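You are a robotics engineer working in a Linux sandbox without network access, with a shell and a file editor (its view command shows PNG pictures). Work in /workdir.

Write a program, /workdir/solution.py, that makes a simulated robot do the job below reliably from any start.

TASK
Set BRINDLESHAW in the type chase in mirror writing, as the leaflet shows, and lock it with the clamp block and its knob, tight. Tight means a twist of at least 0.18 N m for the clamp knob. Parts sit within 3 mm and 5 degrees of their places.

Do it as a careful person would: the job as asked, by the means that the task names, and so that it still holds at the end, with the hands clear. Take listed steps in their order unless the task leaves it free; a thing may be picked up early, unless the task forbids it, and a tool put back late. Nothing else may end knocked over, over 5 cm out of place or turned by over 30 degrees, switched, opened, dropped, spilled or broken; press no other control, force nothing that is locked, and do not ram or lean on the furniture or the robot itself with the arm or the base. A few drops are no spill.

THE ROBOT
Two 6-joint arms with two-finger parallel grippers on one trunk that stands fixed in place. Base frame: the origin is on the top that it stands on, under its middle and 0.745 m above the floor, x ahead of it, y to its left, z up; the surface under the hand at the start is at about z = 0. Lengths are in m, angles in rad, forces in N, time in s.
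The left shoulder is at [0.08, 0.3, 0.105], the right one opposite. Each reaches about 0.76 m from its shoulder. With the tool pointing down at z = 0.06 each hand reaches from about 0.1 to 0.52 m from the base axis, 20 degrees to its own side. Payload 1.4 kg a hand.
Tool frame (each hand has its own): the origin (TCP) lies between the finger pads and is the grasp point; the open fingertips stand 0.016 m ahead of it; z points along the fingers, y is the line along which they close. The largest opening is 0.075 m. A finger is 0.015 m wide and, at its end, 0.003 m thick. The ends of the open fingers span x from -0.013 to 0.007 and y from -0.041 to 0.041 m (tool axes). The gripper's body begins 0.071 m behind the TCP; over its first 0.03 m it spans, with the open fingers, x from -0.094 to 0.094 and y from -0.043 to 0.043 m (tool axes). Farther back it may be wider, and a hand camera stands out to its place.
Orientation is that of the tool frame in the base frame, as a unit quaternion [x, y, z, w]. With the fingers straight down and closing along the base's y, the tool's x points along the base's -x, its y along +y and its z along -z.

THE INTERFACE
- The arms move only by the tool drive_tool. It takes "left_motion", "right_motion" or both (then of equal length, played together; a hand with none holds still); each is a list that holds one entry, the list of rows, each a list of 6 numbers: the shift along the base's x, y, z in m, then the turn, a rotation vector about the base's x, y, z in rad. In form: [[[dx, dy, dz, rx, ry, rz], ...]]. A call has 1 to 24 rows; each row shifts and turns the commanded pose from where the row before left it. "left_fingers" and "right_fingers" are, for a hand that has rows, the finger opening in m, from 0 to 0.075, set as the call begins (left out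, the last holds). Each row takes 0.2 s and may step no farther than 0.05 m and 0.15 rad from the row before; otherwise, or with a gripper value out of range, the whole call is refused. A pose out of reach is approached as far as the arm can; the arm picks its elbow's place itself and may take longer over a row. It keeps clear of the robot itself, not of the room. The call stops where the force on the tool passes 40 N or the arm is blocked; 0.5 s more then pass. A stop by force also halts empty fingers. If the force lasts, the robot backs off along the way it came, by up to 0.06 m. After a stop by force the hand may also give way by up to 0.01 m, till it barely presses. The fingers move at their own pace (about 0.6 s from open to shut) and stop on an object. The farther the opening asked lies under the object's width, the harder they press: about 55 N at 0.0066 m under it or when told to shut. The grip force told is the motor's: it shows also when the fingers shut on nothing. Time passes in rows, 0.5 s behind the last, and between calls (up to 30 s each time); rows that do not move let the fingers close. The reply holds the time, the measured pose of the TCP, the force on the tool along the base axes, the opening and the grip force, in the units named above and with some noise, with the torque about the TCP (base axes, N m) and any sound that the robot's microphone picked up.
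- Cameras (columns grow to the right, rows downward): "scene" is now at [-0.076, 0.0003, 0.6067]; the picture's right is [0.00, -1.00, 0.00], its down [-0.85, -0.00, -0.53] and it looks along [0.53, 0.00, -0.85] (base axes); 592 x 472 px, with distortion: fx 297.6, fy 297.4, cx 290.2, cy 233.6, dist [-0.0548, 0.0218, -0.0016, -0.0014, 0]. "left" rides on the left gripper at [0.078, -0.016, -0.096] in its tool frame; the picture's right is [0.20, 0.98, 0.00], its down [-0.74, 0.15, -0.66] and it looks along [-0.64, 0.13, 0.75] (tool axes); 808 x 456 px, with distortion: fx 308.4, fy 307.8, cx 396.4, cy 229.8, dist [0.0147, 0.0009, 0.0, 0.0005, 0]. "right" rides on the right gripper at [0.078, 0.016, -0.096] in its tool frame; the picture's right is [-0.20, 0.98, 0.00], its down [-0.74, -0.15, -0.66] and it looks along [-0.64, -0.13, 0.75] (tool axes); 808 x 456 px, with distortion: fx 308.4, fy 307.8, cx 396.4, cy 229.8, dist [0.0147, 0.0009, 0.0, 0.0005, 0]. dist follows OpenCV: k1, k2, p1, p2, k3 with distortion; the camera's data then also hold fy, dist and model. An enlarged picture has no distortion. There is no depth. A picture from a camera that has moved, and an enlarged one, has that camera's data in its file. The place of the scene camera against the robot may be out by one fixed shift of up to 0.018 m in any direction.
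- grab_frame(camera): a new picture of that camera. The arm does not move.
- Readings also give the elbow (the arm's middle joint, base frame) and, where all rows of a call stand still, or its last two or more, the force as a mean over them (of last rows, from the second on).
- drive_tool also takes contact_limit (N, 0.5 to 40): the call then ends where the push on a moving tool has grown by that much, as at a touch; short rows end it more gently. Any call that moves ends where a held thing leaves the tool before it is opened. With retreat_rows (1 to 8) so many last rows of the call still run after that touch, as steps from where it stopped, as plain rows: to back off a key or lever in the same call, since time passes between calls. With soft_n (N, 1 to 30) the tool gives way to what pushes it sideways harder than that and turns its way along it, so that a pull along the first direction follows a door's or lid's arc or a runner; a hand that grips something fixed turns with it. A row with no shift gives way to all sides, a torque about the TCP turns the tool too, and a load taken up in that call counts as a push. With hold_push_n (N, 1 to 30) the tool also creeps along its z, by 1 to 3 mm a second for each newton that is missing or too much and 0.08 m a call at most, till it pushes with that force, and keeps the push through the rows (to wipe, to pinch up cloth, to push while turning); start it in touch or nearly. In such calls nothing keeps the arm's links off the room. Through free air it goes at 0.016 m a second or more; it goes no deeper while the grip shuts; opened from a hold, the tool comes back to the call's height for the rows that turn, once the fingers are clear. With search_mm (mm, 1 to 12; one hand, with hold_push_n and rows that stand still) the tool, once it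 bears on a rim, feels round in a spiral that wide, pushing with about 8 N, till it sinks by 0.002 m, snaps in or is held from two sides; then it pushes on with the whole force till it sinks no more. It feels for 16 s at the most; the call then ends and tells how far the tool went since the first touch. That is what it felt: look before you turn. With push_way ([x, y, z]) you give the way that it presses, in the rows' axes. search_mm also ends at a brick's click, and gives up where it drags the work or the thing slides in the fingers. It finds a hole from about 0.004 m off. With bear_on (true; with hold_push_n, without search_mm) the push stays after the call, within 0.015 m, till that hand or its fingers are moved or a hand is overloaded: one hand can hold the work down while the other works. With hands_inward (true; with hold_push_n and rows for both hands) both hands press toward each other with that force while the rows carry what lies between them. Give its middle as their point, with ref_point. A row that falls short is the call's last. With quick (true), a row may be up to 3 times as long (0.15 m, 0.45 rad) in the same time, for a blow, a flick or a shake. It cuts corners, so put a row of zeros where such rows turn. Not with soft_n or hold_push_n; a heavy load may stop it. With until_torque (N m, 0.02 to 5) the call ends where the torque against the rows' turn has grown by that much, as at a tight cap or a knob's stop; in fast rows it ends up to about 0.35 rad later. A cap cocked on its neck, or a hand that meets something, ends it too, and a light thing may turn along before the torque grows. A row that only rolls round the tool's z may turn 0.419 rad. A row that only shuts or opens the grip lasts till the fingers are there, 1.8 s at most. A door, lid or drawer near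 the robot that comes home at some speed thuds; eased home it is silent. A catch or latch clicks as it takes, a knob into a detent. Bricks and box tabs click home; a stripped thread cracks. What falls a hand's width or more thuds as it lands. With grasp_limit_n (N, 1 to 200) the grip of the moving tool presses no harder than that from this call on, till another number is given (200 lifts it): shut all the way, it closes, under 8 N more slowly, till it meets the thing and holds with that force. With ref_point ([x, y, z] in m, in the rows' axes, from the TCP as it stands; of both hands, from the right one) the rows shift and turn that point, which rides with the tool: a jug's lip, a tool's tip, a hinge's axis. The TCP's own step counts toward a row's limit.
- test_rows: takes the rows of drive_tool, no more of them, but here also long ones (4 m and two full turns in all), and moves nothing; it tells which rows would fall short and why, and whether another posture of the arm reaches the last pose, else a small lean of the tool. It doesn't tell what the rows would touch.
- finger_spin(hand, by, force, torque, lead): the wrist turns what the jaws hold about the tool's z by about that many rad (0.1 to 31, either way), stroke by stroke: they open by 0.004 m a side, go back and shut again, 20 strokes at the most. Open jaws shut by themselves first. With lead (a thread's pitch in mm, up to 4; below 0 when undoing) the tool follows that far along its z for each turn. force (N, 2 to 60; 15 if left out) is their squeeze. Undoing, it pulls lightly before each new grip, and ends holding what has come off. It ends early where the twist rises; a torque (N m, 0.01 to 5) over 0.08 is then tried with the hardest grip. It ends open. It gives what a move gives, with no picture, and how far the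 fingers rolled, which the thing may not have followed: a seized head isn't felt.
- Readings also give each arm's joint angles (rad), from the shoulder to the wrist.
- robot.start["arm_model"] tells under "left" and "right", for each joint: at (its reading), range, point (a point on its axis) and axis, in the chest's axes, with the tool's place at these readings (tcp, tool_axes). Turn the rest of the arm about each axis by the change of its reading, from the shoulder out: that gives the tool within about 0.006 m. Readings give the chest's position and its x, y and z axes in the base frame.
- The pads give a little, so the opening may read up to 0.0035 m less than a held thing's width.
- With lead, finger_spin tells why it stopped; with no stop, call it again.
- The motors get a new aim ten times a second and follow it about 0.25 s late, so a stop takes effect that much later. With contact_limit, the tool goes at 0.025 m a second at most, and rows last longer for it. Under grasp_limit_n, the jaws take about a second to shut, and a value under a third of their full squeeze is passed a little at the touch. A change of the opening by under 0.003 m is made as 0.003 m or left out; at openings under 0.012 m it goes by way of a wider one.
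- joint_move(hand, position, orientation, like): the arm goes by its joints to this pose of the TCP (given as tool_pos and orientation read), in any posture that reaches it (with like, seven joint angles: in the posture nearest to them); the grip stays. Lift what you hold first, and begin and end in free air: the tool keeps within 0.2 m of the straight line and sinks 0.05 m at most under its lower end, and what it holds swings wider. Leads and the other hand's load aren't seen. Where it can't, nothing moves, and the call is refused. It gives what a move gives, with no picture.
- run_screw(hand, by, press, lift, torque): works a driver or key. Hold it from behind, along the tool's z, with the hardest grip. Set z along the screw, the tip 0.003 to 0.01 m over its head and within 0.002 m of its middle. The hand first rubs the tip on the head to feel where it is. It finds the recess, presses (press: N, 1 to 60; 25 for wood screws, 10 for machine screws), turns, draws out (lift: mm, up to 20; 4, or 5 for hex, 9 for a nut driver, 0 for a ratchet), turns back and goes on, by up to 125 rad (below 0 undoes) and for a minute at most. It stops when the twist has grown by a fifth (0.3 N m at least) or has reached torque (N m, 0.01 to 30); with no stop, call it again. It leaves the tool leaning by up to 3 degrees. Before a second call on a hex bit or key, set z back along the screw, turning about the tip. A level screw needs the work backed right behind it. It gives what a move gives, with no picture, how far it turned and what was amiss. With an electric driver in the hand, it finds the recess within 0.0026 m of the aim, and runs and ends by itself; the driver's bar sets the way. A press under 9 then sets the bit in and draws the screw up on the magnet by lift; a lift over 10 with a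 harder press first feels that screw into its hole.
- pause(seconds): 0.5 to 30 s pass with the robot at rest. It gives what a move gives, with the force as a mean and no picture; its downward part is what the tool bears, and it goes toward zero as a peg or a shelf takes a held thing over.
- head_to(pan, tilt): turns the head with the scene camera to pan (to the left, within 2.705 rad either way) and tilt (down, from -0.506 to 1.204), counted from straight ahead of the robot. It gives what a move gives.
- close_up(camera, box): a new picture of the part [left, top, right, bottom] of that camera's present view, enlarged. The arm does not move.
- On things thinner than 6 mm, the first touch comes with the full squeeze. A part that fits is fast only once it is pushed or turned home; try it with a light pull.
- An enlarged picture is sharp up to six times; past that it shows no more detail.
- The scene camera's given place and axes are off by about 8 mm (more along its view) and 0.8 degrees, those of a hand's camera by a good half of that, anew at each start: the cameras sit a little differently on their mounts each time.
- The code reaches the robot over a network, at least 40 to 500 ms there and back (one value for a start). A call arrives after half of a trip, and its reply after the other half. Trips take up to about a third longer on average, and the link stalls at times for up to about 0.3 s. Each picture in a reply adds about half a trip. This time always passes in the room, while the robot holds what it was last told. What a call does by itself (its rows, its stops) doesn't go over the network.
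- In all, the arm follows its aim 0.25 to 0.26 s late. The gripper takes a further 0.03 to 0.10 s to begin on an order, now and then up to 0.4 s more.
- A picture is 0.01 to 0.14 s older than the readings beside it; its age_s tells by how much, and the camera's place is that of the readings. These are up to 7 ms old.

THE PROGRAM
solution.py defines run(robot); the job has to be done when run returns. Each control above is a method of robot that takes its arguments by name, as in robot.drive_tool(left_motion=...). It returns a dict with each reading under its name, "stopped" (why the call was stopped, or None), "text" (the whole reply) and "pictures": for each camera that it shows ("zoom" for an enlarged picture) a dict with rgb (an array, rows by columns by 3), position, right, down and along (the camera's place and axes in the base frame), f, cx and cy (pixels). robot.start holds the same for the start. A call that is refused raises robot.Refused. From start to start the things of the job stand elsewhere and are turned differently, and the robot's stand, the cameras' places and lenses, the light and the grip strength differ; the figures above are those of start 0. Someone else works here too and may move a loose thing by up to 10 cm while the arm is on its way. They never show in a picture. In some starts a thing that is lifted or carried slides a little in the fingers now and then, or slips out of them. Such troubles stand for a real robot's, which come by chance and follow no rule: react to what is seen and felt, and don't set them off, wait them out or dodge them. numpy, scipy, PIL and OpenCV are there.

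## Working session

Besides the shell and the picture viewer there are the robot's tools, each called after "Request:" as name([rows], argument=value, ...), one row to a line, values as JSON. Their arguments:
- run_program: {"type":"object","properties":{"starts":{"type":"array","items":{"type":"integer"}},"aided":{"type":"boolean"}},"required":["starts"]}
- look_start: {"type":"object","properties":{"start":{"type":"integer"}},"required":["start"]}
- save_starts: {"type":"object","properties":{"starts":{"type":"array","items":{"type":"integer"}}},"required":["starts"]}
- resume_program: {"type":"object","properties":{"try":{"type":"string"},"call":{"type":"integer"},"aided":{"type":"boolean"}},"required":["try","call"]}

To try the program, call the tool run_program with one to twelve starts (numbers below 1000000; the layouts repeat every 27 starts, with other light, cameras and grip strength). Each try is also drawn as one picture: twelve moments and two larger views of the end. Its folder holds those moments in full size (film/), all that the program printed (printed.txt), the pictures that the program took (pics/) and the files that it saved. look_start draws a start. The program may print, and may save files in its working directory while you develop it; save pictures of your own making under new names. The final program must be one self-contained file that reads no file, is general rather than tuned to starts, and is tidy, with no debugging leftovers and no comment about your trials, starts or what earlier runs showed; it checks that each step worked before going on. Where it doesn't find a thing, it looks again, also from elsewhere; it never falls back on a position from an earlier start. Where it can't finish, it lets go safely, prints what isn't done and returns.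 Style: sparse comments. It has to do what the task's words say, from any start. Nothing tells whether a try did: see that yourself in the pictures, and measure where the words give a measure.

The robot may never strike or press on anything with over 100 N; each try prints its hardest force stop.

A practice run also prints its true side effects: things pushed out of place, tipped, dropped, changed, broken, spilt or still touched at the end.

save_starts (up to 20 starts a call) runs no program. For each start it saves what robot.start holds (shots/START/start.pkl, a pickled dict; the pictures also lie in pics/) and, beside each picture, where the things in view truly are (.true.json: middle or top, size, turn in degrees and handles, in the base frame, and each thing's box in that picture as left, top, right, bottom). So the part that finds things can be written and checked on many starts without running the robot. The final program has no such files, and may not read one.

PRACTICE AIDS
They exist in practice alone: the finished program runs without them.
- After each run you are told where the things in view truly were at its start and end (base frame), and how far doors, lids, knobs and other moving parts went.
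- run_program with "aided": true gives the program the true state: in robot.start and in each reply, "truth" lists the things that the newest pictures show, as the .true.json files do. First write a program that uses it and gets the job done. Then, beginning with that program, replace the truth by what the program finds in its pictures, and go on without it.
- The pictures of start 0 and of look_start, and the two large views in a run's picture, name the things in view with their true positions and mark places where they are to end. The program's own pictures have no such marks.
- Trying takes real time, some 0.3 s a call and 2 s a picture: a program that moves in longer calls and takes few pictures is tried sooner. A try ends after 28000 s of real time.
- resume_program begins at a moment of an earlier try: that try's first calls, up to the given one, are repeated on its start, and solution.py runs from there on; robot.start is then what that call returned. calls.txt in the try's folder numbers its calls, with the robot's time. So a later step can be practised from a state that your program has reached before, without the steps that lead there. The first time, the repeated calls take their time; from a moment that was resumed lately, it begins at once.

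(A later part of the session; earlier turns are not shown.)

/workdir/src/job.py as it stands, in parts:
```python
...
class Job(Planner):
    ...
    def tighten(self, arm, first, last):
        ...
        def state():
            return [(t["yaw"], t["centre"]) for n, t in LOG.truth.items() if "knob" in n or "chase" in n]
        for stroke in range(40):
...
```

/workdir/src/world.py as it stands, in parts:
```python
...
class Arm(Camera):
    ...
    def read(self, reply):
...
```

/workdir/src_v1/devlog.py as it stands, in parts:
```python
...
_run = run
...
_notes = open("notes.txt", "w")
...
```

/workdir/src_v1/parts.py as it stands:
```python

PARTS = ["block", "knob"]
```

Request:
run_program(starts=[1,17,3], aided=true)

```text
start 1: the program crashed; ended at 206 s after 141 calls; force stops 0; side effects: ty knob is still touched; picture: runs/014_start1/film.png
truly, at the start (base frame, m): type chase middle [0.231, -0.091, 0.02], turned 1.0 degrees; letter b type middle [0.206, -0.336, 0.016], turned -99.0 degrees; letter r type middle [0.361, 0.171, 0.016], turned -70.0 degrees; letter i type middle [0.285, 0.223, 0.016], turned -70.0 degrees; letter n type middle [0.214, -0.287, 0.016], turned -99.0 degrees; letter d type middle [0.267, -0.295, 0.016], turned -99.0 degrees; letter l type middle [0.26, -0.344, 0.016], turned -99.0 degrees; letter e type middle [0.31, 0.312, 0.016], turned -70.0 degrees; letter s type middle [0.275, -0.246, 0.016], turned -99.0 degrees; letter h type middle [0.344, 0.218, 0.016], turned -70.0 degrees; letter a type middle [0.268, 0.27, 0.016], turned -70.0 degrees; letter w type middle [0.302, 0.176, 0.016], turned -70.0 degrees; clamp block middle [0.132, 0.071, 0.011], turned 114.0 degrees; clamp knob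 middle [0.317, 0.02, 0.009], turned -156.0 degrees; letter t type middle [0.327, 0.265, 0.016], turned -70.0 degrees; left type tray middle [0.31, 0.232, 0.006], turned -70.0 degrees
truly, at the end (base frame, m): type chase middle [0.231, -0.091, 0.02], turned 1.0 degrees; letter b type middle [0.206, -0.336, 0.016], turned -99.0 degrees; letter r type middle [0.361, 0.171, 0.016], turned -70.0 degrees; letter i type middle [0.285, 0.223, 0.016], turned -70.0 degrees; letter n type middle [0.214, -0.287, 0.016], turned -99.0 degrees; letter d type middle [0.267, -0.295, 0.016], turned -99.0 degrees; letter e type middle [0.31, 0.312, 0.016], turned -70.0 degrees; letter s type middle [0.275, -0.246, 0.016], turned -99.0 degrees; letter h type middle [0.344, 0.218, 0.016], turned -70.0 degrees; letter a type middle [0.268, 0.27, 0.016], turned -70.0 degrees; letter w type middle [0.302, 0.176, 0.016], turned -70.0 degrees; clamp block middle [0.149, -0.094, 0.023], turned 1.0 degrees; clamp knob middle [0.134, -0.094, 0.048], turned 134.0 degrees; right type tray middle [0.237, -0.316, 0.006], turned -99.0 degrees; letter t type middle [0.327, 0.265, 0.016], turned -70.0 degrees; left type tray middle [0.31, 0.232, 0.006], turned -70.0 degrees
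real seconds 197 cpu 30 calls 141
Traceback (most recent call last):
  File "solution.py", line 1800, in run
    _run(lg)
    ~~~~^^^^
  File "solution.py", line 1746, in run
    if not job.bring(name):
           ~~~~~~~~~^^^^^^
  File "solution.py", line 1733, in bring
    {"block": self.set_block, "knob": self.set_knob}.get(name, self.set_letter)(arm)
    ~~~~~~~~~~~~~~~~~~~~~~~~~~~~~~~~~~~~~~~~~~~~~~~~~~~~~~~~~~~~~~~~~~~~~~~~~~~^^^^^
  File "solution.py", line 1655, in set_knob
    self.tighten(arm, first, last)
    ~~~~~~~~~~~~^^^^^^^^^^^^^^^^^^
  File "solution.py", line 1690, in tighten
    note("stroke", stroke, stop, round(yaw_of(arm.tool) - last, 2), arm.force, arm.twist, state())
    ~~~~^^^^^^^^^^^^^^^^^^^^^^^^^^^^^^^^^^^^^^^^^^^^^^^^^^^^^^^^^^^^^^^^^^^^^^^^^^^^^^^^^^^^^^^^^^
  File "solution.py", line 1810, in note
    print(LOG.n, *[np.array2string(np.asarray(v), precision=1, floatmode="fixed") if isinstance(v, (np.ndarray, list)) else v for v in a], file=_notes, flush=True)
                                   ~~~~~~~~~~^^^
ValueError: setting an array element with a sequence. The requested array has an inhomogeneous shape after 2 dimensions. The detected shape was (2, 2) + inhomogeneous part.

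start 17: the program crashed; ended at 175 s after 125 calls; force stops 0; side effects: ty knob is still touched; picture: runs/014_start17/film.png
truly, at the start (base frame, m): type chase middle [0.216, -0.021, 0.02], turned 109.0 degrees; letter b type middle [0.222, -0.314, 0.016], turned -99.0 degrees; letter r type middle [0.371, 0.262, 0.016], turned -74.0 degrees; letter i type middle [0.299, 0.32, 0.016], turned -74.0 degrees; letter n type middle [0.23, -0.265, 0.016], turned -99.0 degrees; letter d type middle [0.283, -0.274, 0.016], turned -99.0 degrees; letter l type middle [0.275, -0.323, 0.016], turned -99.0 degrees; letter e type middle [0.331, 0.407, 0.016], turned -74.0 degrees; letter s type middle [0.291, -0.224, 0.016], turned -99.0 degrees; letter h type middle [0.358, 0.31, 0.016], turned -74.0 degrees; letter a type middle [0.286, 0.368, 0.016], turned -74.0 degrees; letter w type middle [0.313, 0.272, 0.016], turned -74.0 degrees; clamp block middle [0.288, 0.149, 0.011], turned -152.0 degrees; clamp knob middle [0.414, -0.05, 0.009], turned 1.0 degrees; letter t type middle [0.345, 0.359, 0.016], turned -74.0 degrees; left type tray middle [0.325, 0.327, 0.006], turned -74.0 degrees
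truly, at the end (base frame, m): type chase middle [0.216, -0.021, 0.02], turned 109.0 degrees; letter b type middle [0.222, -0.314, 0.016], turned -99.0 degrees; letter r type middle [0.371, 0.262, 0.016], turned -74.0 degrees; letter i type middle [0.299, 0.32, 0.016], turned -74.0 degrees; letter n type middle [0.23, -0.265, 0.016], turned -99.0 degrees; letter d type middle [0.283, -0.274, 0.016], turned -99.0 degrees; letter l type middle [0.275, -0.323, 0.016], turned -99.0 degrees; letter e type middle [0.331, 0.407, 0.016], turned -74.0 degrees; letter s type middle [0.291, -0.224, 0.016], turned -99.0 degrees; letter h type middle [0.358, 0.31, 0.016], turned -74.0 degrees; letter a type middle [0.286, 0.368, 0.016], turned -74.0 degrees; letter w type middle [0.313, 0.272, 0.016], turned -74.0 degrees; clamp block middle [0.242, -0.098, 0.023], turned 109.0 degrees; clamp knob middle [0.247, -0.112, 0.048], turned -31.0 degrees; right type tray middle [0.253, -0.294, 0.006], turned -99.0 degrees; letter t type middle [0.345, 0.359, 0.016], turned -74.0 degrees
real seconds 176 cpu 30 calls 125
Traceback (most recent call last):
  File "solution.py", line 1800, in run
    _run(lg)
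    ~~~~^^^^
  File "solution.py", line 1746, in run
    if not job.bring(name):
           ~~~~~~~~~^^^^^^
  File "solution.py", line 1733, in bring
    {"block": self.set_block, "knob": self.set_knob}.get(name, self.set_letter)(arm)
    ~~~~~~~~~~~~~~~~~~~~~~~~~~~~~~~~~~~~~~~~~~~~~~~~~~~~~~~~~~~~~~~~~~~~~~~~~~~^^^^^
  File "solution.py", line 1655, in set_knob
    self.tighten(arm, first, last)
    ~~~~~~~~~~~~^^^^^^^^^^^^^^^^^^
  File "solution.py", line 1690, in tighten
    note("stroke", stroke, stop, round(yaw_of(arm.tool) - last, 2), arm.force, arm.twist, state())
    ~~~~^^^^^^^^^^^^^^^^^^^^^^^^^^^^^^^^^^^^^^^^^^^^^^^^^^^^^^^^^^^^^^^^^^^^^^^^^^^^^^^^^^^^^^^^^^
  File "solution.py", line 1810, in note
    print(LOG.n, *[np.array2string(np.asarray(v), precision=1, floatmode="fixed") if isinstance(v, (np.ndarray, list)) else v for v in a], file=_notes, flush=True)
                                   ~~~~~~~~~~^^^
ValueError: setting an array element with a sequence. The requested array has an inhomogeneous shape after 2 dimensions. The detected shape was (2, 2) + inhomogeneous part.

start 3: the program crashed; ended at 186 s after 137 calls; force stops 0; side effects: ty knob is still touched; picture: runs/014_start3/film.png
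truly, at the start (base frame, m): type chase middle [0.226, -0.002, 0.02], turned 34.0 degrees; letter b type middle [0.263, -0.308, 0.016], turned -82.0 degrees; letter r type middle [0.408, 0.223, 0.016], turned -91.0 degrees; letter i type middle [0.355, 0.299, 0.016], turned -91.0 degrees; letter n type middle [0.256, -0.259, 0.016], turned -82.0 degrees; letter d type middle [0.31, -0.251, 0.016], turned -82.0 degrees; letter l type middle [0.317, -0.301, 0.016], turned -82.0 degrees; letter e type middle [0.411, 0.373, 0.016], turned -91.0 degrees; letter s type middle [0.303, -0.202, 0.016], turned -82.0 degrees; letter h type middle [0.409, 0.273, 0.016], turned -91.0 degrees; letter a type middle [0.356, 0.349, 0.016], turned -91.0 degrees; letter w type middle [0.355, 0.249, 0.016], turned -91.0 degrees; clamp block middle [0.413, -0.1, 0.011], turned -58.0 degrees; clamp knob middle [-0.005, -0.146, 0.009], turned 95.0 degrees; letter t type middle [0.41, 0.323, 0.016], turned -91.0 degrees; left type tray middle [0.382, 0.299, 0.006], turned -91.0 degrees
truly, at the end (base frame, m): type chase middle [0.226, -0.002, 0.02], turned 34.0 degrees; letter b type middle [0.263, -0.308, 0.016], turned -82.0 degrees; letter r type middle [0.408, 0.223, 0.016], turned -91.0 degrees; letter i type middle [0.355, 0.299, 0.016], turned -91.0 degrees; letter n type middle [0.256, -0.259, 0.016], turned -82.0 degrees; letter d type middle [0.31, -0.251, 0.016], turned -82.0 degrees; letter l type middle [0.317, -0.301, 0.016], turned -82.0 degrees; letter e type middle [0.411, 0.373, 0.016], turned -91.0 degrees; letter s type middle [0.303, -0.202, 0.016], turned -82.0 degrees; letter h type middle [0.409, 0.273, 0.016], turned -91.0 degrees; letter a type middle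 [0.356, 0.349, 0.016], turned -91.0 degrees; letter w type middle [0.355, 0.249, 0.016], turned -91.0 degrees; clamp block middle [0.158, -0.047, 0.023], turned 34.0 degrees; clamp knob middle [0.145, -0.055, 0.048], turned -2.0 degrees; right type tray middle [0.287, -0.28, 0.006], turned -82.0 degrees; left type tray middle [0.382, 0.299, 0.006], turned -91.0 degrees
block: block lies elsewhere
real seconds 188 cpu 35 calls 137
Traceback (most recent call last):
  File "solution.py", line 1800, in run
    _run(lg)
    ~~~~^^^^
  File "solution.py", line 1746, in run
    if not job.bring(name):
           ~~~~~~~~~^^^^^^
  File "solution.py", line 1733, in bring
    {"block": self.set_block, "knob": self.set_knob}.get(name, self.set_letter)(arm)
    ~~~~~~~~~~~~~~~~~~~~~~~~~~~~~~~~~~~~~~~~~~~~~~~~~~~~~~~~~~~~~~~~~~~~~~~~~~~^^^^^
  File "solution.py", line 1655, in set_knob
    self.tighten(arm, first, last)
    ~~~~~~~~~~~~^^^^^^^^^^^^^^^^^^
  File "solution.py", line 1690, in tighten
    note("stroke", stroke, stop, round(yaw_of(arm.tool) - last, 2), arm.force, arm.twist, state())
    ~~~~^^^^^^^^^^^^^^^^^^^^^^^^^^^^^^^^^^^^^^^^^^^^^^^^^^^^^^^^^^^^^^^^^^^^^^^^^^^^^^^^^^^^^^^^^^
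  File "solution.py", line 1810, in note
    print(LOG.n, *[np.array2string(np.asarray(v), precision=1, floatmode="fixed") if isinstance(v, (np.ndarray, list)) else v for v in a], file=_notes, flush=True)
                                   ~~~~~~~~~~^^^
ValueError: setting an array element with a sequence. The requested array has an inhomogeneous shape after 2 dimensions. The detected shape was (2, 2) + inhomogeneous part.
```

```bash
cd /workdir; python3 - <<'E'
s=open('src/job.py').read()
s=s.replace('''return [(t["yaw"], t["centre"]) for n, t in LOG.truth.items() if "knob" in n or "chase" in n]''','''return str([(t["yaw"], t["centre"]) for n, t in LOG.truth.items() if "knob" in n or "chase" in n])''')
open('src/job.py','w').write(s)
s=open('src/devlog.py').read()
s=s.replace('''        _run(lg)
    finally:''','''        _run(lg)
    except Exception as e:
        import traceback
        traceback.print_exc(file=_notes)
        _notes.flush()
        print("CRASH", repr(e)[:200])
    finally:''')
open('src/devlog.py','w').write(s)
E
./build.sh plan.py job.py parts.py; for s in 1 17 3; do echo == $s; grep "reset\|RESET\|STOPPED\|settle\|IN CHASE\|TROUBLE\|route.* [1-9] " runs/014_start$s/notes.txt | cut -c1-120 | head -24; done; python3 an21.py runs/014_start17 | tail -2
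```

```text
== 1
22 reset aim [ 1.0  0.0 -0.0  0.0 -0.0 -1.0]
24 reset aim [-0.3  0.0 -0.4  0.4 -2.0 -0.4]
25 route left 0 1 0.025
43 route right 0 1 0.025
78 settle [ 0.9 -1.4 -1.7] [ 2.7 -7.6  0.3  6.5 -0.7 -7.7]
79 settle [ 0.1 -1.4 -0.6] [ 1.4 -3.7  1.3  4.1  3.9 -1.4]
90 settle [-0.4  1.3 -2.2] [ 1.6 -1.4 -5.2  1.3  4.8 -1.8]
91 settle [0.3 2.1 0.1] [ 2.2  5.1 -6.6 -1.6  1.4  2.8]
92 settle [-0.3 -0.1 -1.3] [-1.4  1.7 -7.9  8.0 -1.5 -2.8]
94 IN CHASE [-0.6 -0.1 29.2 -0.2 -0.3  0.1] [ 0.0 -0.3  1.3]
95 settle [-0.3 -0.2  1.1] [-2.3 -1.9  6.7 -6.5 -3.8 -2.3]
97 IN CHASE [-0.1  0.1 31.4  0.1 -0.4  0.1] [0.6 0.1 1.0]
99 IN CHASE [-0.2 -0.6 20.7  0.2 -0.2  0.0] [0.6 0.1 0.4]
101 IN CHASE [ 0.4 -0.2  1.2 -0.1 -0.7  0.0] [-0.8  1.2  3.3]
112 settle [0.6 0.6 0.3] [ 0.3 -0.7  2.6 -0.4 -1.4  2.4]
113 settle [ 1.6 -0.6  0.0] [ 4.5 -6.4  8.0 -8.0  0.9  3.0]
115 settle [-0.9  0.4 -2.3] [-2.5 -4.2 -2.3  3.6 -0.7 -6.6]
116 settle [-0.6  0.2  1.7] [ 0.0  3.3  2.3 -5.6  3.0  4.4]
126 settle [ 0.3  0.7 -1.4] [ 0.9 -6.0 -0.7  3.4  1.1  0.4]
127 settle [ 0.4 -0.4 -0.5] [ 4.1  0.3 -2.7  1.3  3.3  3.2]
128 settle [ 0.0 -0.0 -0.3] [-1.7  4.2 -5.1  4.6 -2.4 -0.2]
130 IN CHASE [ -0.2  -1.1   8.7   0.4  -0.5 -61.3] [1.2 0.4 0.6]
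131 settle [0.9 0.3 0.2] [ 4.0 -1.5  2.0 -1.5  2.6  7.2]
132 settle [-1.1 -0.6 -0.6] [-4.7  3.5 -6.4  2.6 -2.8 -6.2]
== 17
21 reset aim [ 0.8  0.4 -0.6  0.2 -0.0  0.8]
23 reset aim [ 0.8 -0.4  0.6 -0.2  0.0  0.8]
24 route left 0 1 0.025
41 route right 0 1 0.025
74 settle [-0.4 -0.2  0.4] [-1.0 -2.9  4.4 -5.9  0.3  3.3]
84 settle [ 1.3  0.6 -1.4] [ 2.2 -6.5  3.7 -3.4 -2.5  3.5]
85 settle [-0.7  0.3 -4.4] [-0.9 -6.8 -7.3  5.6  0.2 -0.7]
86 settle [ 0.8  0.5 -0.9] [ 3.0 -5.3  4.4 -4.6  2.8  3.8]
88 IN CHASE [ 0.7 -1.7 28.5 -0.3 -0.5 -0.2] [ 2.0 -4.6  1.0]
89 settle [-0.8  0.1 -2.2] [-2.2 -6.8  1.5 -2.6 -3.7 -4.3]
90 settle [-0.7  0.1 -2.7] [-0.4 -4.0 -5.0  3.7  2.0  1.7]
91 settle [-1.2 -0.7  0.0] [-2.9  0.1 -0.7  1.4 -0.9 -3.9]
93 IN CHASE [ 0.1  1.3 29.6 -0.2 -0.1 -0.0] [ 1.6 -1.5 -0.5]
94 settle [-0.4 -0.0  0.0] [-2.1 -1.4  1.5 -2.2 -3.5  0.0]
96 IN CHASE [ 0.1  0.5 30.0 -0.2 -0.1 -0.1] [ 2.9 -3.7  0.7]
98 IN CHASE [-0.4  0.5 20.3 -0.2 -0.0 -0.2] [ 0.5 -1.9  0.4]
100 IN CHASE [ 0.3  0.1  0.5 -0.5  0.1 -0.0] [-1.3  0.3  0.1]
106 route right 2 41 0.025
110 settle [-0.3  0.1 -1.5] [-0.4 -3.0 -1.1  0.6 -0.6 -4.1]
120 settle [ 0.2  0.2 -0.1] [-0.3  1.1 -2.6  3.0 -1.5 -2.4]
122 IN CHASE [  -0.0   -0.2    9.7    0.0   -0.1 -128.1] [-0.7 -1.7  0.9]
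124 IN CHASE [   0.9   -0.9    4.0   -0.0   -0.2 -128.1] [-0.2  2.0  3.6]
125 STOPPED stopped in row 4 (right hand): the torque grew by the amount asked; the commanded pose is now the measured o
== 3
19 reset aim [ 0.8  0.4 -0.6  0.2 -0.0  0.8]
21 reset aim [ 0.8  0.0 -0.0  0.0  0.0 -1.2]
22 route left 0 1 0.025
38 route right 0 1 0.025
75 TROUBLE block lies elsewhere
75 route right 0 5 0.025
78 settle [-1.1  0.1 -3.0] [-2.3 -4.4 -8.0  7.0 -0.6 -4.2]
79 settle [ 0.3  0.5 -1.6] [ 0.6 -2.7 -3.4  7.3  3.4  2.2]
89 settle [-0.6 -1.9 -1.8] [-1.7  1.0 -7.8 -0.8 -2.3 -1.6]
90 settle [-0.1 -0.9 -1.0] [ 1.0 -1.2 -2.7 -1.1  1.2  2.1]
91 settle [ 0.8 -0.1 -0.6] [ 5.3 -3.4  0.6  0.1  4.7  3.7]
93 IN CHASE [-0.8 -1.0 29.5  0.1  0.5 -0.1] [ 0.8 -0.5  0.2]
94 settle [-0.3 -0.3 -1.0] [ 0.2  0.6 -4.5  2.5  1.8 -1.8]
96 IN CHASE [-0.7  0.1 29.2  0.3  0.1  0.4] [ 1.1  0.3 -0.1]
97 settle [ 0.2 -0.8 -1.4] [-0.3 -1.8 -3.8  0.8 -1.8  1.1]
98 settle [ 0.4  0.4 -1.8] [ 3.0 -5.2 -2.7  5.1  3.8  0.5]
99 settle [-0.6  0.3  0.3] [-6.2 -2.0  2.6 -3.8 -6.4 -4.9]
101 IN CHASE [-1.3  0.3 30.5 -0.1  0.0 -0.1] [-0.3 -0.6  0.4]
102 settle [ 0.4 -0.3  0.6] [ 3.1  8.0 -6.6  5.2  3.4  0.9]
104 IN CHASE [ 0.2 -0.4 30.9  0.3 -0.3 -0.0] [0.6 0.0 0.9]
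106 IN CHASE [-0.7 -0.6 18.3 -0.1  0.2 -0.1] [-0.3 -1.0 -0.4]
108 IN CHASE [ 0.4 -0.2  1.2 -1.1  0.1  0.1] [-0.1  0.4  4.0]
112 route right 6 57 0.025
119 settle [-1.2  2.9  1.0] [ 0.6 -3.0  4.3  4.8 -3.9  2.4]
123 right 4 dt 2.4 [1.4 1.3 5.4] [ -2. -10. -11.   8.  -2.   5.] [ 0.91  0.1   1.95  0.98  1.57 -0.33] None []
125 right 23 dt 2.1 [-1.7  5.8 -3.2] [  188.   214.  -224.    14.   -21. -1874.] [ 0.88  0.1   1.95  0.97  1.57 -0.15] stopped in row 4 (right hand): the torque grew by the amount asked; the commanded pose is now the measured one ['stopped in row 4 (right hand): the torque grew by the amount asked; the commanded pose is now the measured one']
```

Request:
run_program(starts=[17,3], aided=true)

```text
start 17: the program ran to its end; ended at 545 s after 260 calls; force stops 0; side effects: none; picture: runs/015_start17/film.png
truly, at the start (base frame, m): type chase middle [0.216, -0.021, 0.02], turned 109.0 degrees; letter b type middle [0.222, -0.314, 0.016], turned -99.0 degrees; letter r type middle [0.371, 0.262, 0.016], turned -74.0 degrees; letter i type middle [0.299, 0.32, 0.016], turned -74.0 degrees; letter n type middle [0.23, -0.265, 0.016], turned -99.0 degrees; letter d type middle [0.283, -0.274, 0.016], turned -99.0 degrees; letter l type middle [0.275, -0.323, 0.016], turned -99.0 degrees; letter e type middle [0.331, 0.407, 0.016], turned -74.0 degrees; letter s type middle [0.291, -0.224, 0.016], turned -99.0 degrees; letter h type middle [0.358, 0.31, 0.016], turned -74.0 degrees; letter a type middle [0.286, 0.368, 0.016], turned -74.0 degrees; letter w type middle [0.313, 0.272, 0.016], turned -74.0 degrees; clamp block middle [0.288, 0.149, 0.011], turned -152.0 degrees; clamp knob middle [0.414, -0.05, 0.009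], turned 1.0 degrees; letter t type middle [0.345, 0.359, 0.016], turned -74.0 degrees; left type tray middle [0.325, 0.327, 0.006], turned -74.0 degrees
truly, at the end (base frame, m): type chase middle [0.215, -0.021, 0.02], turned 109.0 degrees; letter b type middle [0.222, -0.314, 0.016], turned -99.0 degrees; letter r type middle [0.371, 0.262, 0.016], turned -74.0 degrees; letter i type middle [0.299, 0.32, 0.016], turned -74.0 degrees; letter n type middle [0.23, -0.265, 0.016], turned -99.0 degrees; letter d type middle [0.283, -0.274, 0.016], turned -99.0 degrees; letter l type middle [0.275, -0.323, 0.016], turned -99.0 degrees; letter e type middle [0.331, 0.407, 0.016], turned -74.0 degrees; letter s type middle [0.291, -0.224, 0.016], turned -99.0 degrees; letter h type middle [0.358, 0.31, 0.016], turned -74.0 degrees; letter a type middle [0.286, 0.368, 0.016], turned -74.0 degrees; letter w type middle [0.313, 0.272, 0.016], turned -74.0 degrees; clamp block middle [0.242, -0.099, 0.022], turned 109.0 degrees; clamp knob middle [0.247, -0.112, 0.042], turned -42.0 degrees; letter c type middle [0.267, -0.372, 0.016], turned -99.0 degrees; right type tray middle [0.253, -0.294, 0.006], turned -99.0 degrees
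real seconds 503 cpu 36 calls 260

start 3: the program ran to its end; ended at 388 s after 204 calls; force stops 0; side effects: none; picture: runs/015_start3/film.png
truly, at the start (base frame, m): type chase middle [0.226, -0.002, 0.02], turned 34.0 degrees; letter b type middle [0.263, -0.308, 0.016], turned -82.0 degrees; letter r type middle [0.408, 0.223, 0.016], turned -91.0 degrees; letter i type middle [0.355, 0.299, 0.016], turned -91.0 degrees; letter n type middle [0.256, -0.259, 0.016], turned -82.0 degrees; letter d type middle [0.31, -0.251, 0.016], turned -82.0 degrees; letter l type middle [0.317, -0.301, 0.016], turned -82.0 degrees; letter e type middle [0.411, 0.373, 0.016], turned -91.0 degrees; letter s type middle [0.303, -0.202, 0.016], turned -82.0 degrees; letter h type middle [0.409, 0.273, 0.016], turned -91.0 degrees; letter a type middle [0.356, 0.349, 0.016], turned -91.0 degrees; letter w type middle [0.355, 0.249, 0.016], turned -91.0 degrees; clamp block middle [0.413, -0.1, 0.011], turned -58.0 degrees; clamp knob middle [-0.005, -0.146, 0.009], turned 95.0 degrees; letter t type middle [0.41, 0.323, 0.016], turned -91.0 degrees; left type tray middle [0.382, 0.299, 0.006], turned -91.0 degrees
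truly, at the end (base frame, m): type chase middle [0.226, -0.002, 0.02], turned 34.0 degrees; letter b type middle [0.263, -0.308, 0.016], turned -82.0 degrees; letter r type middle [0.408, 0.223, 0.016], turned -91.0 degrees; letter i type middle [0.355, 0.299, 0.016], turned -91.0 degrees; letter n type middle [0.256, -0.259, 0.016], turned -82.0 degrees; letter d type middle [0.31, -0.251, 0.016], turned -82.0 degrees; letter l type middle [0.317, -0.301, 0.016], turned -82.0 degrees; letter e type middle [0.411, 0.373, 0.016], turned -91.0 degrees; letter s type middle [0.303, -0.202, 0.016], turned -82.0 degrees; letter h type middle [0.409, 0.273, 0.016], turned -91.0 degrees; letter a type middle [0.356, 0.349, 0.016], turned -91.0 degrees; letter w type middle [0.355, 0.249, 0.016], turned -91.0 degrees; clamp block middle [0.157, -0.048, 0.023], turned 34.0 degrees; clamp knob middle [0.145, -0.055, 0.045], turned -163.0 degrees; letter c type middle [0.324, -0.35, 0.016], turned -82.0 degrees; right type tray middle [0.287, -0.28, 0.006], turned -82.0 degrees
real seconds 362 cpu 35 calls 204
```

```bash
cd /workdir; for s in 17 3; do echo == $s; grep "stroke\|knob True\|knob False\|final\|^[0-9]* \[(" runs/015_start$s/notes.txt | sed 's/stopped in row \([0-9]*\).*measured one/STOP\1/; s/(109.0, \[0.21., -0.021, 0.02\]), //; s/(34.0, \[0.226, -0.002, 0.02\]), //' | awk '!/knob True/ || NR%6==0' | cut -c1-150; done
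```

```text
== 17
133 stroke 0 STOP14 7.19 [-0.7 -0.5 -0.6] -0.04 [(-96.0, [0.247, -0.112, 0.048])]
140 [(-96.0, [0.247, -0.112, 0.048])]
141 stroke 1 None 6.3 [1.7 0.6 0.2] 0.02 [(144.0, [0.247, -0.112, 0.047])]
147 stroke 2 None 6.29 [-0.1 -0.6 -0.4] 0.05 [(11.0, [0.247, -0.112, 0.047])]
153 stroke 3 None 6.29 [2.1 1.6 0.4] 0.04 [(-120.0, [0.247, -0.112, 0.047])]
158 stroke 4 None 6.3 [1.3 1.2 0.1] 0.05 [(110.0, [0.247, -0.112, 0.046])]
163 stroke 5 None 6.29 [2.4 1.0 1.6] 0.06 [(-20.0, [0.247, -0.112, 0.046])]
169 stroke 6 None 6.29 [ 1.9  1.0 -0.1] 0.04 [(-149.0, [0.247, -0.112, 0.046])]
175 stroke 7 None 6.29 [2.6 0.7 0.5] 0.02 [(83.0, [0.247, -0.112, 0.045])]
181 stroke 8 None 6.29 [1.7 1.4 1.3] 0.06 [(-39.0, [0.247, -0.112, 0.045])]
187 stroke 9 None 6.29 [ 0.2  0.9 -1.0] 0.04 [(-170.0, [0.247, -0.112, 0.045])]
193 stroke 10 None 6.29 [2.2 0.9 1.5] 0.03 [(60.0, [0.247, -0.112, 0.044])]
198 stroke 11 None 6.29 [2.2 0.9 1.5] 0.08 [(-72.0, [0.247, -0.112, 0.044])]
204 stroke 12 None 6.29 [2.0 0.3 1.4] 0.09 [(158.0, [0.247, -0.112, 0.043])]
210 stroke 13 None 6.29 [0.6 0.7 1.3] 0.01 [(29.0, [0.247, -0.112, 0.043])]
216 stroke 14 None 6.29 [1.5 2.1 0.9] 0.06 [(-98.0, [0.247, -0.112, 0.043])]
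222 stroke 15 None 6.29 [1.2 2.2 0.5] 0.06 [(138.0, [0.247, -0.112, 0.042])]
228 stroke 16 None 6.29 [3.1 1.3 0.9] 0.04 [(9.0, [0.247, -0.112, 0.042])]
234 stroke 17 STOP8 1.64 [0.4 1.0 0.4] -0.02 [(-28.0, [0.247, -0.112, 0.042])]
241 [(-28.0, [0.247, -0.112, 0.042])]
243 final 0 -0.006 [-2.2 -2.9 -0.7] 0.11 [ -3.4   6.7 -12.2  -0.3  -3.8  19.5] [(-29.0, [0.247, -0.112, 0.042])]
244 final 1 -0.013 [ 1.8 -1.0 -0.9] 0.18 [ -5.5   6.2 -11.2  -1.5  -5.8  30.3] [(-29.0, [0.247, -0.112, 0.042])]
245 final 2 -0.03 [-0.4 -1.7 -2.4] 0.21 [ -5.5   6.8 -12.3  -0.6  -4.4  33.0] [(-30.0, [0.247, -0.112, 0.042])]
246 final 3 -0.047 [ 0.4 -2.1 -2.1] 0.15 [ -6.2   6.3 -11.8  -0.8  -4.9  35.1] [(-31.0, [0.247, -0.112, 0.042])]
247 final 4 -0.071 [ 0.2 -1.8 -1.7] 0.22 [ -5.4   8.1 -13.7   1.7  -4.4  32.6] [(-32.0, [0.247, -0.112, 0.042])]
248 final 5 -0.085 [-0.9 -2.4 -1.6] 0.22 [ -7.7   7.2 -13.0   1.0  -6.9  35.9] [(-33.0, [0.247, -0.112, 0.042])]
249 final 6 -0.109 [-1.3  0.1 -2.1] 0.24 [ -6.0   5.3 -11.3  -0.4  -5.1  33.1] [(-35.0, [0.247, -0.112, 0.042])]
250 final 7 -0.121 [-0.8 -1.6 -1.8] 0.21 [ -7.5   5.4 -11.9  -0.0  -5.5  40.0] [(-35.0, [0.247, -0.112, 0.042])]
251 final 8 -0.144 [ 0.3 -1.7 -1.1] 0.26 [-7.0  3.8 -9.3 -1.3 -6.4 37.2] [(-37.0, [0.247, -0.112, 0.042])]
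252 final 9 -0.161 [-1.4 -1.5 -1.1] 0.26 [ -7.2   6.1 -11.7   1.2  -5.8  40.8] [(-38.0, [0.247, -0.112, 0.042])]
253 final 10 -0.179 [ 0.7 -2.1 -1.7] 0.26 [-8.3  3.2 -9.1 -1.3 -7.8 41.0] [(-39.0, [0.247, -0.112, 0.042])]
254 final 11 -0.196 [-1.4 -1.0 -0.6] 0.26 [-8.0  1.8 -7.5 -2.8 -5.7 45.0] [(-40.0, [0.247, -0.112, 0.042])]
255 final 12 -0.219 [-0.8 -1.2 -2.0] 0.34 [-7.2  3.5 -9.6 -0.1 -5.4 42.4] [(-41.0, [0.247, -0.112, 0.042])]
256 final 13 -0.228 [-0.8  0.1 -0.5] 0.37 [-8.1  4.1 -9.8  0.1 -3.8 52.4] [(-41.0, [0.247, -0.112, 0.042])]
== 3
120 stroke 0 STOP3 2.24 [0.0 2.1 1.1] -0.01 [(-2.0, [0.145, -0.056, 0.048])]
128 [(-2.0, [0.145, -0.056, 0.048])]
129 stroke 1 None 6.29 [1.3 2.3 1.2] 0.02 [(-132.0, [0.145, -0.056, 0.048])]
135 stroke 2 None 6.29 [1.5 2.0 0.2] 0.06 [(99.0, [0.145, -0.055, 0.047])]
140 stroke 3 None 6.3 [1.5 2.2 0.4] 0.02 [(-30.0, [0.145, -0.055, 0.047])]
145 stroke 4 None 6.3 [ 0.5  0.4 -0.7] 0.06 [(-152.0, [0.145, -0.055, 0.047])]
150 stroke 5 None 6.3 [0.7 1.5 0.2] 0.06 [(74.0, [0.145, -0.055, 0.046])]
156 stroke 6 None 6.3 [2.4 2.5 2.6] 0.04 [(-59.0, [0.145, -0.055, 0.046])]
161 stroke 7 None 6.29 [0.9 2.5 1.0] 0.05 [(166.0, [0.145, -0.055, 0.045])]
166 stroke 8 None 6.3 [0.9 0.8 1.0] 0.07 [(32.0, [0.145, -0.055, 0.045])]
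172 stroke 9 None 6.3 [ 0.8 -0.5  0.9] 0.1 [(-100.0, [0.145, -0.055, 0.045])]
178 stroke 10 STOP9 1.5 [-0.4  0.6  0.1] -0.03 [(-146.0, [0.145, -0.055, 0.045])]
185 [(-146.0, [0.145, -0.055, 0.045])]
187 final 0 -0.015 [ 0.3 -1.5 -0.5] 0.03 [-2.5  3.8 -3.2 -3.8  2.1 12.2] [(-147.0, [0.145, -0.055, 0.045])]
188 final 1 -0.03 [-1.0 -1.5  2.3] 0.05 [-3.2  3.9 -3.4 -3.5  1.9 15.8] [(-148.0, [0.145, -0.055, 0.045])]
189 final 2 -0.047 [-0.4 -1.6 -0.3] 0.08 [-4.1  5.4 -4.9 -1.5  0.6 17.9] [(-149.0, [0.145, -0.055, 0.045])]
190 final 3 -0.07 [ 0.0 -1.2 -0.1] 0.05 [-2.5  4.6 -4.0 -2.2  3.0 16.8] [(-150.0, [0.145, -0.055, 0.045])]
191 final 4 -0.09 [-0.6 -1.0 -0.8] 0.06 [-2.9  6.3 -5.8 -0.2  1.6 16.6] [(-152.0, [0.145, -0.055, 0.045])]
192 final 5 -0.108 [ 0.2 -2.0 -0.8] 0.11 [-3.4  6.3 -5.8 -0.0  1.3 17.7] [(-153.0, [0.145, -0.055, 0.045])]
193 final 6 -0.129 [-1.0 -1.2 -0.7] 0.08 [-1.9  7.0 -6.4  1.2  2.6 17.8] [(-154.0, [0.145, -0.055, 0.045])]
194 final 7 -0.149 [-0.1 -1.6  0.1] 0.06 [-1.9  9.5 -8.9  4.1  2.9 17.9] [(-155.0, [0.145, -0.055, 0.045])]
195 final 8 -0.166 [-0.2 -0.5  0.3] 0.04 [-1.6  8.1 -7.5  2.6  3.7 21.2] [(-156.0, [0.145, -0.055, 0.045])]
196 final 9 -0.186 [ 0.0 -1.0 -0.7] 0.12 [-2.2  8.3 -7.2  2.4  3.3 20.6] [(-158.0, [0.145, -0.055, 0.045])]
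197 final 10 -0.208 [0.1 0.5 0.6] 0.07 [-1.9  8.6 -7.4  3.6  4.5 19.6] [(-159.0, [0.145, -0.055, 0.045])]
198 final 11 -0.223 [-0.5  1.0  0.1] 0.09 [-2.1  8.7 -7.4  3.8  4.3 23.8] [(-160.0, [0.145, -0.055, 0.045])]
199 final 12 -0.252 [-0.7 -1.3 -0.1] 0.08 [-0.1 10.5 -9.7  5.6  5.4 17.3] [(-162.0, [0.145, -0.055, 0.045])]
200 final 13 -0.269 [ 0.6 -2.1 -0.7] 0.09 [-3.6  8.9 -7.6  4.1  3.3 16.7] [(-163.0, [0.145, -0.055, 0.045])]
```

```bash
cd /workdir; ls runs/015_start17 | grep -v fit_; grep "knob True\|knob False\|closed" runs/015_start17/notes.txt | head -12 | cut -c1-140; grep -n "inverse(" src/{kin,world,sight,plan,job}.py
```

```text
calls.txt
film
film.png
log.pkl
notes.txt
pics
printed.txt
solution.py
139 knob True [ 230.1 -115.9   38.6] miss [ 0.6 -0.0  0.2  0.2  0.0 -0.2]
140 closed 0.0275 13.8 [-0.2 -1.0  0.8] -0.02
144 knob True [ 230.0 -115.7   38.6] miss [ 1.7 -1.2  0.5  0.4  0.3 -0.2]
146 closed 0.0266 10.6 [ 0.4 -1.1 -0.5] 0.01
150 knob True [ 230.0 -115.6   38.4] miss [ 0.9 -2.0 -0.5  0.3  0.2 -0.2]
152 closed 0.0274 10.1 [-0.5 -1.2  1.2] 0.0
156 knob True [ 230.0 -115.6   38.0] miss [ 0.5 -0.8 -1.2  0.2  0.2 -0.1]
157 closed 0.0275 14.6 [ 2.2  2.1 -0.1] -0.02
161 knob True [ 230.3 -115.5   37.5] miss [-0.7 -0.0 -0.6  0.1  0.2 -0.2]
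162 closed 0.028 14.4 [ 1.3  0.3 -0.1] -0.05
166 knob True [ 230.0 -115.4   37.5] miss [-1.3 -1.6 -0.4  0.0  0.2 -0.1]
168 closed 0.0285 8.0 [1.4 1.4 0.6] 0.0
src/kin.py:57:def inverse(hand, t):
src/world.py:144:        q = inverse(h, pose(reply[h + "_tool_pos"], Rotation.from_quat(reply[h + "_orientation"]).as_matrix()))
src/world.py:180:        q = inverse(self.name, t)
src/plan.py:77:        q = inverse(arm.name, t)
src/plan.py:167:            level = inverse(arm.name, lift(max(ends[0][2, 3] + s * (ends[1] - ends[0])[2, 3] - t[2, 3], 0)) @ t)
src/plan.py:189:            q = inverse(arm.name, perch(arm.name, 0, rng.uniform(0.12, 0.33), rng.uniform(0.075, 0.16)))
```

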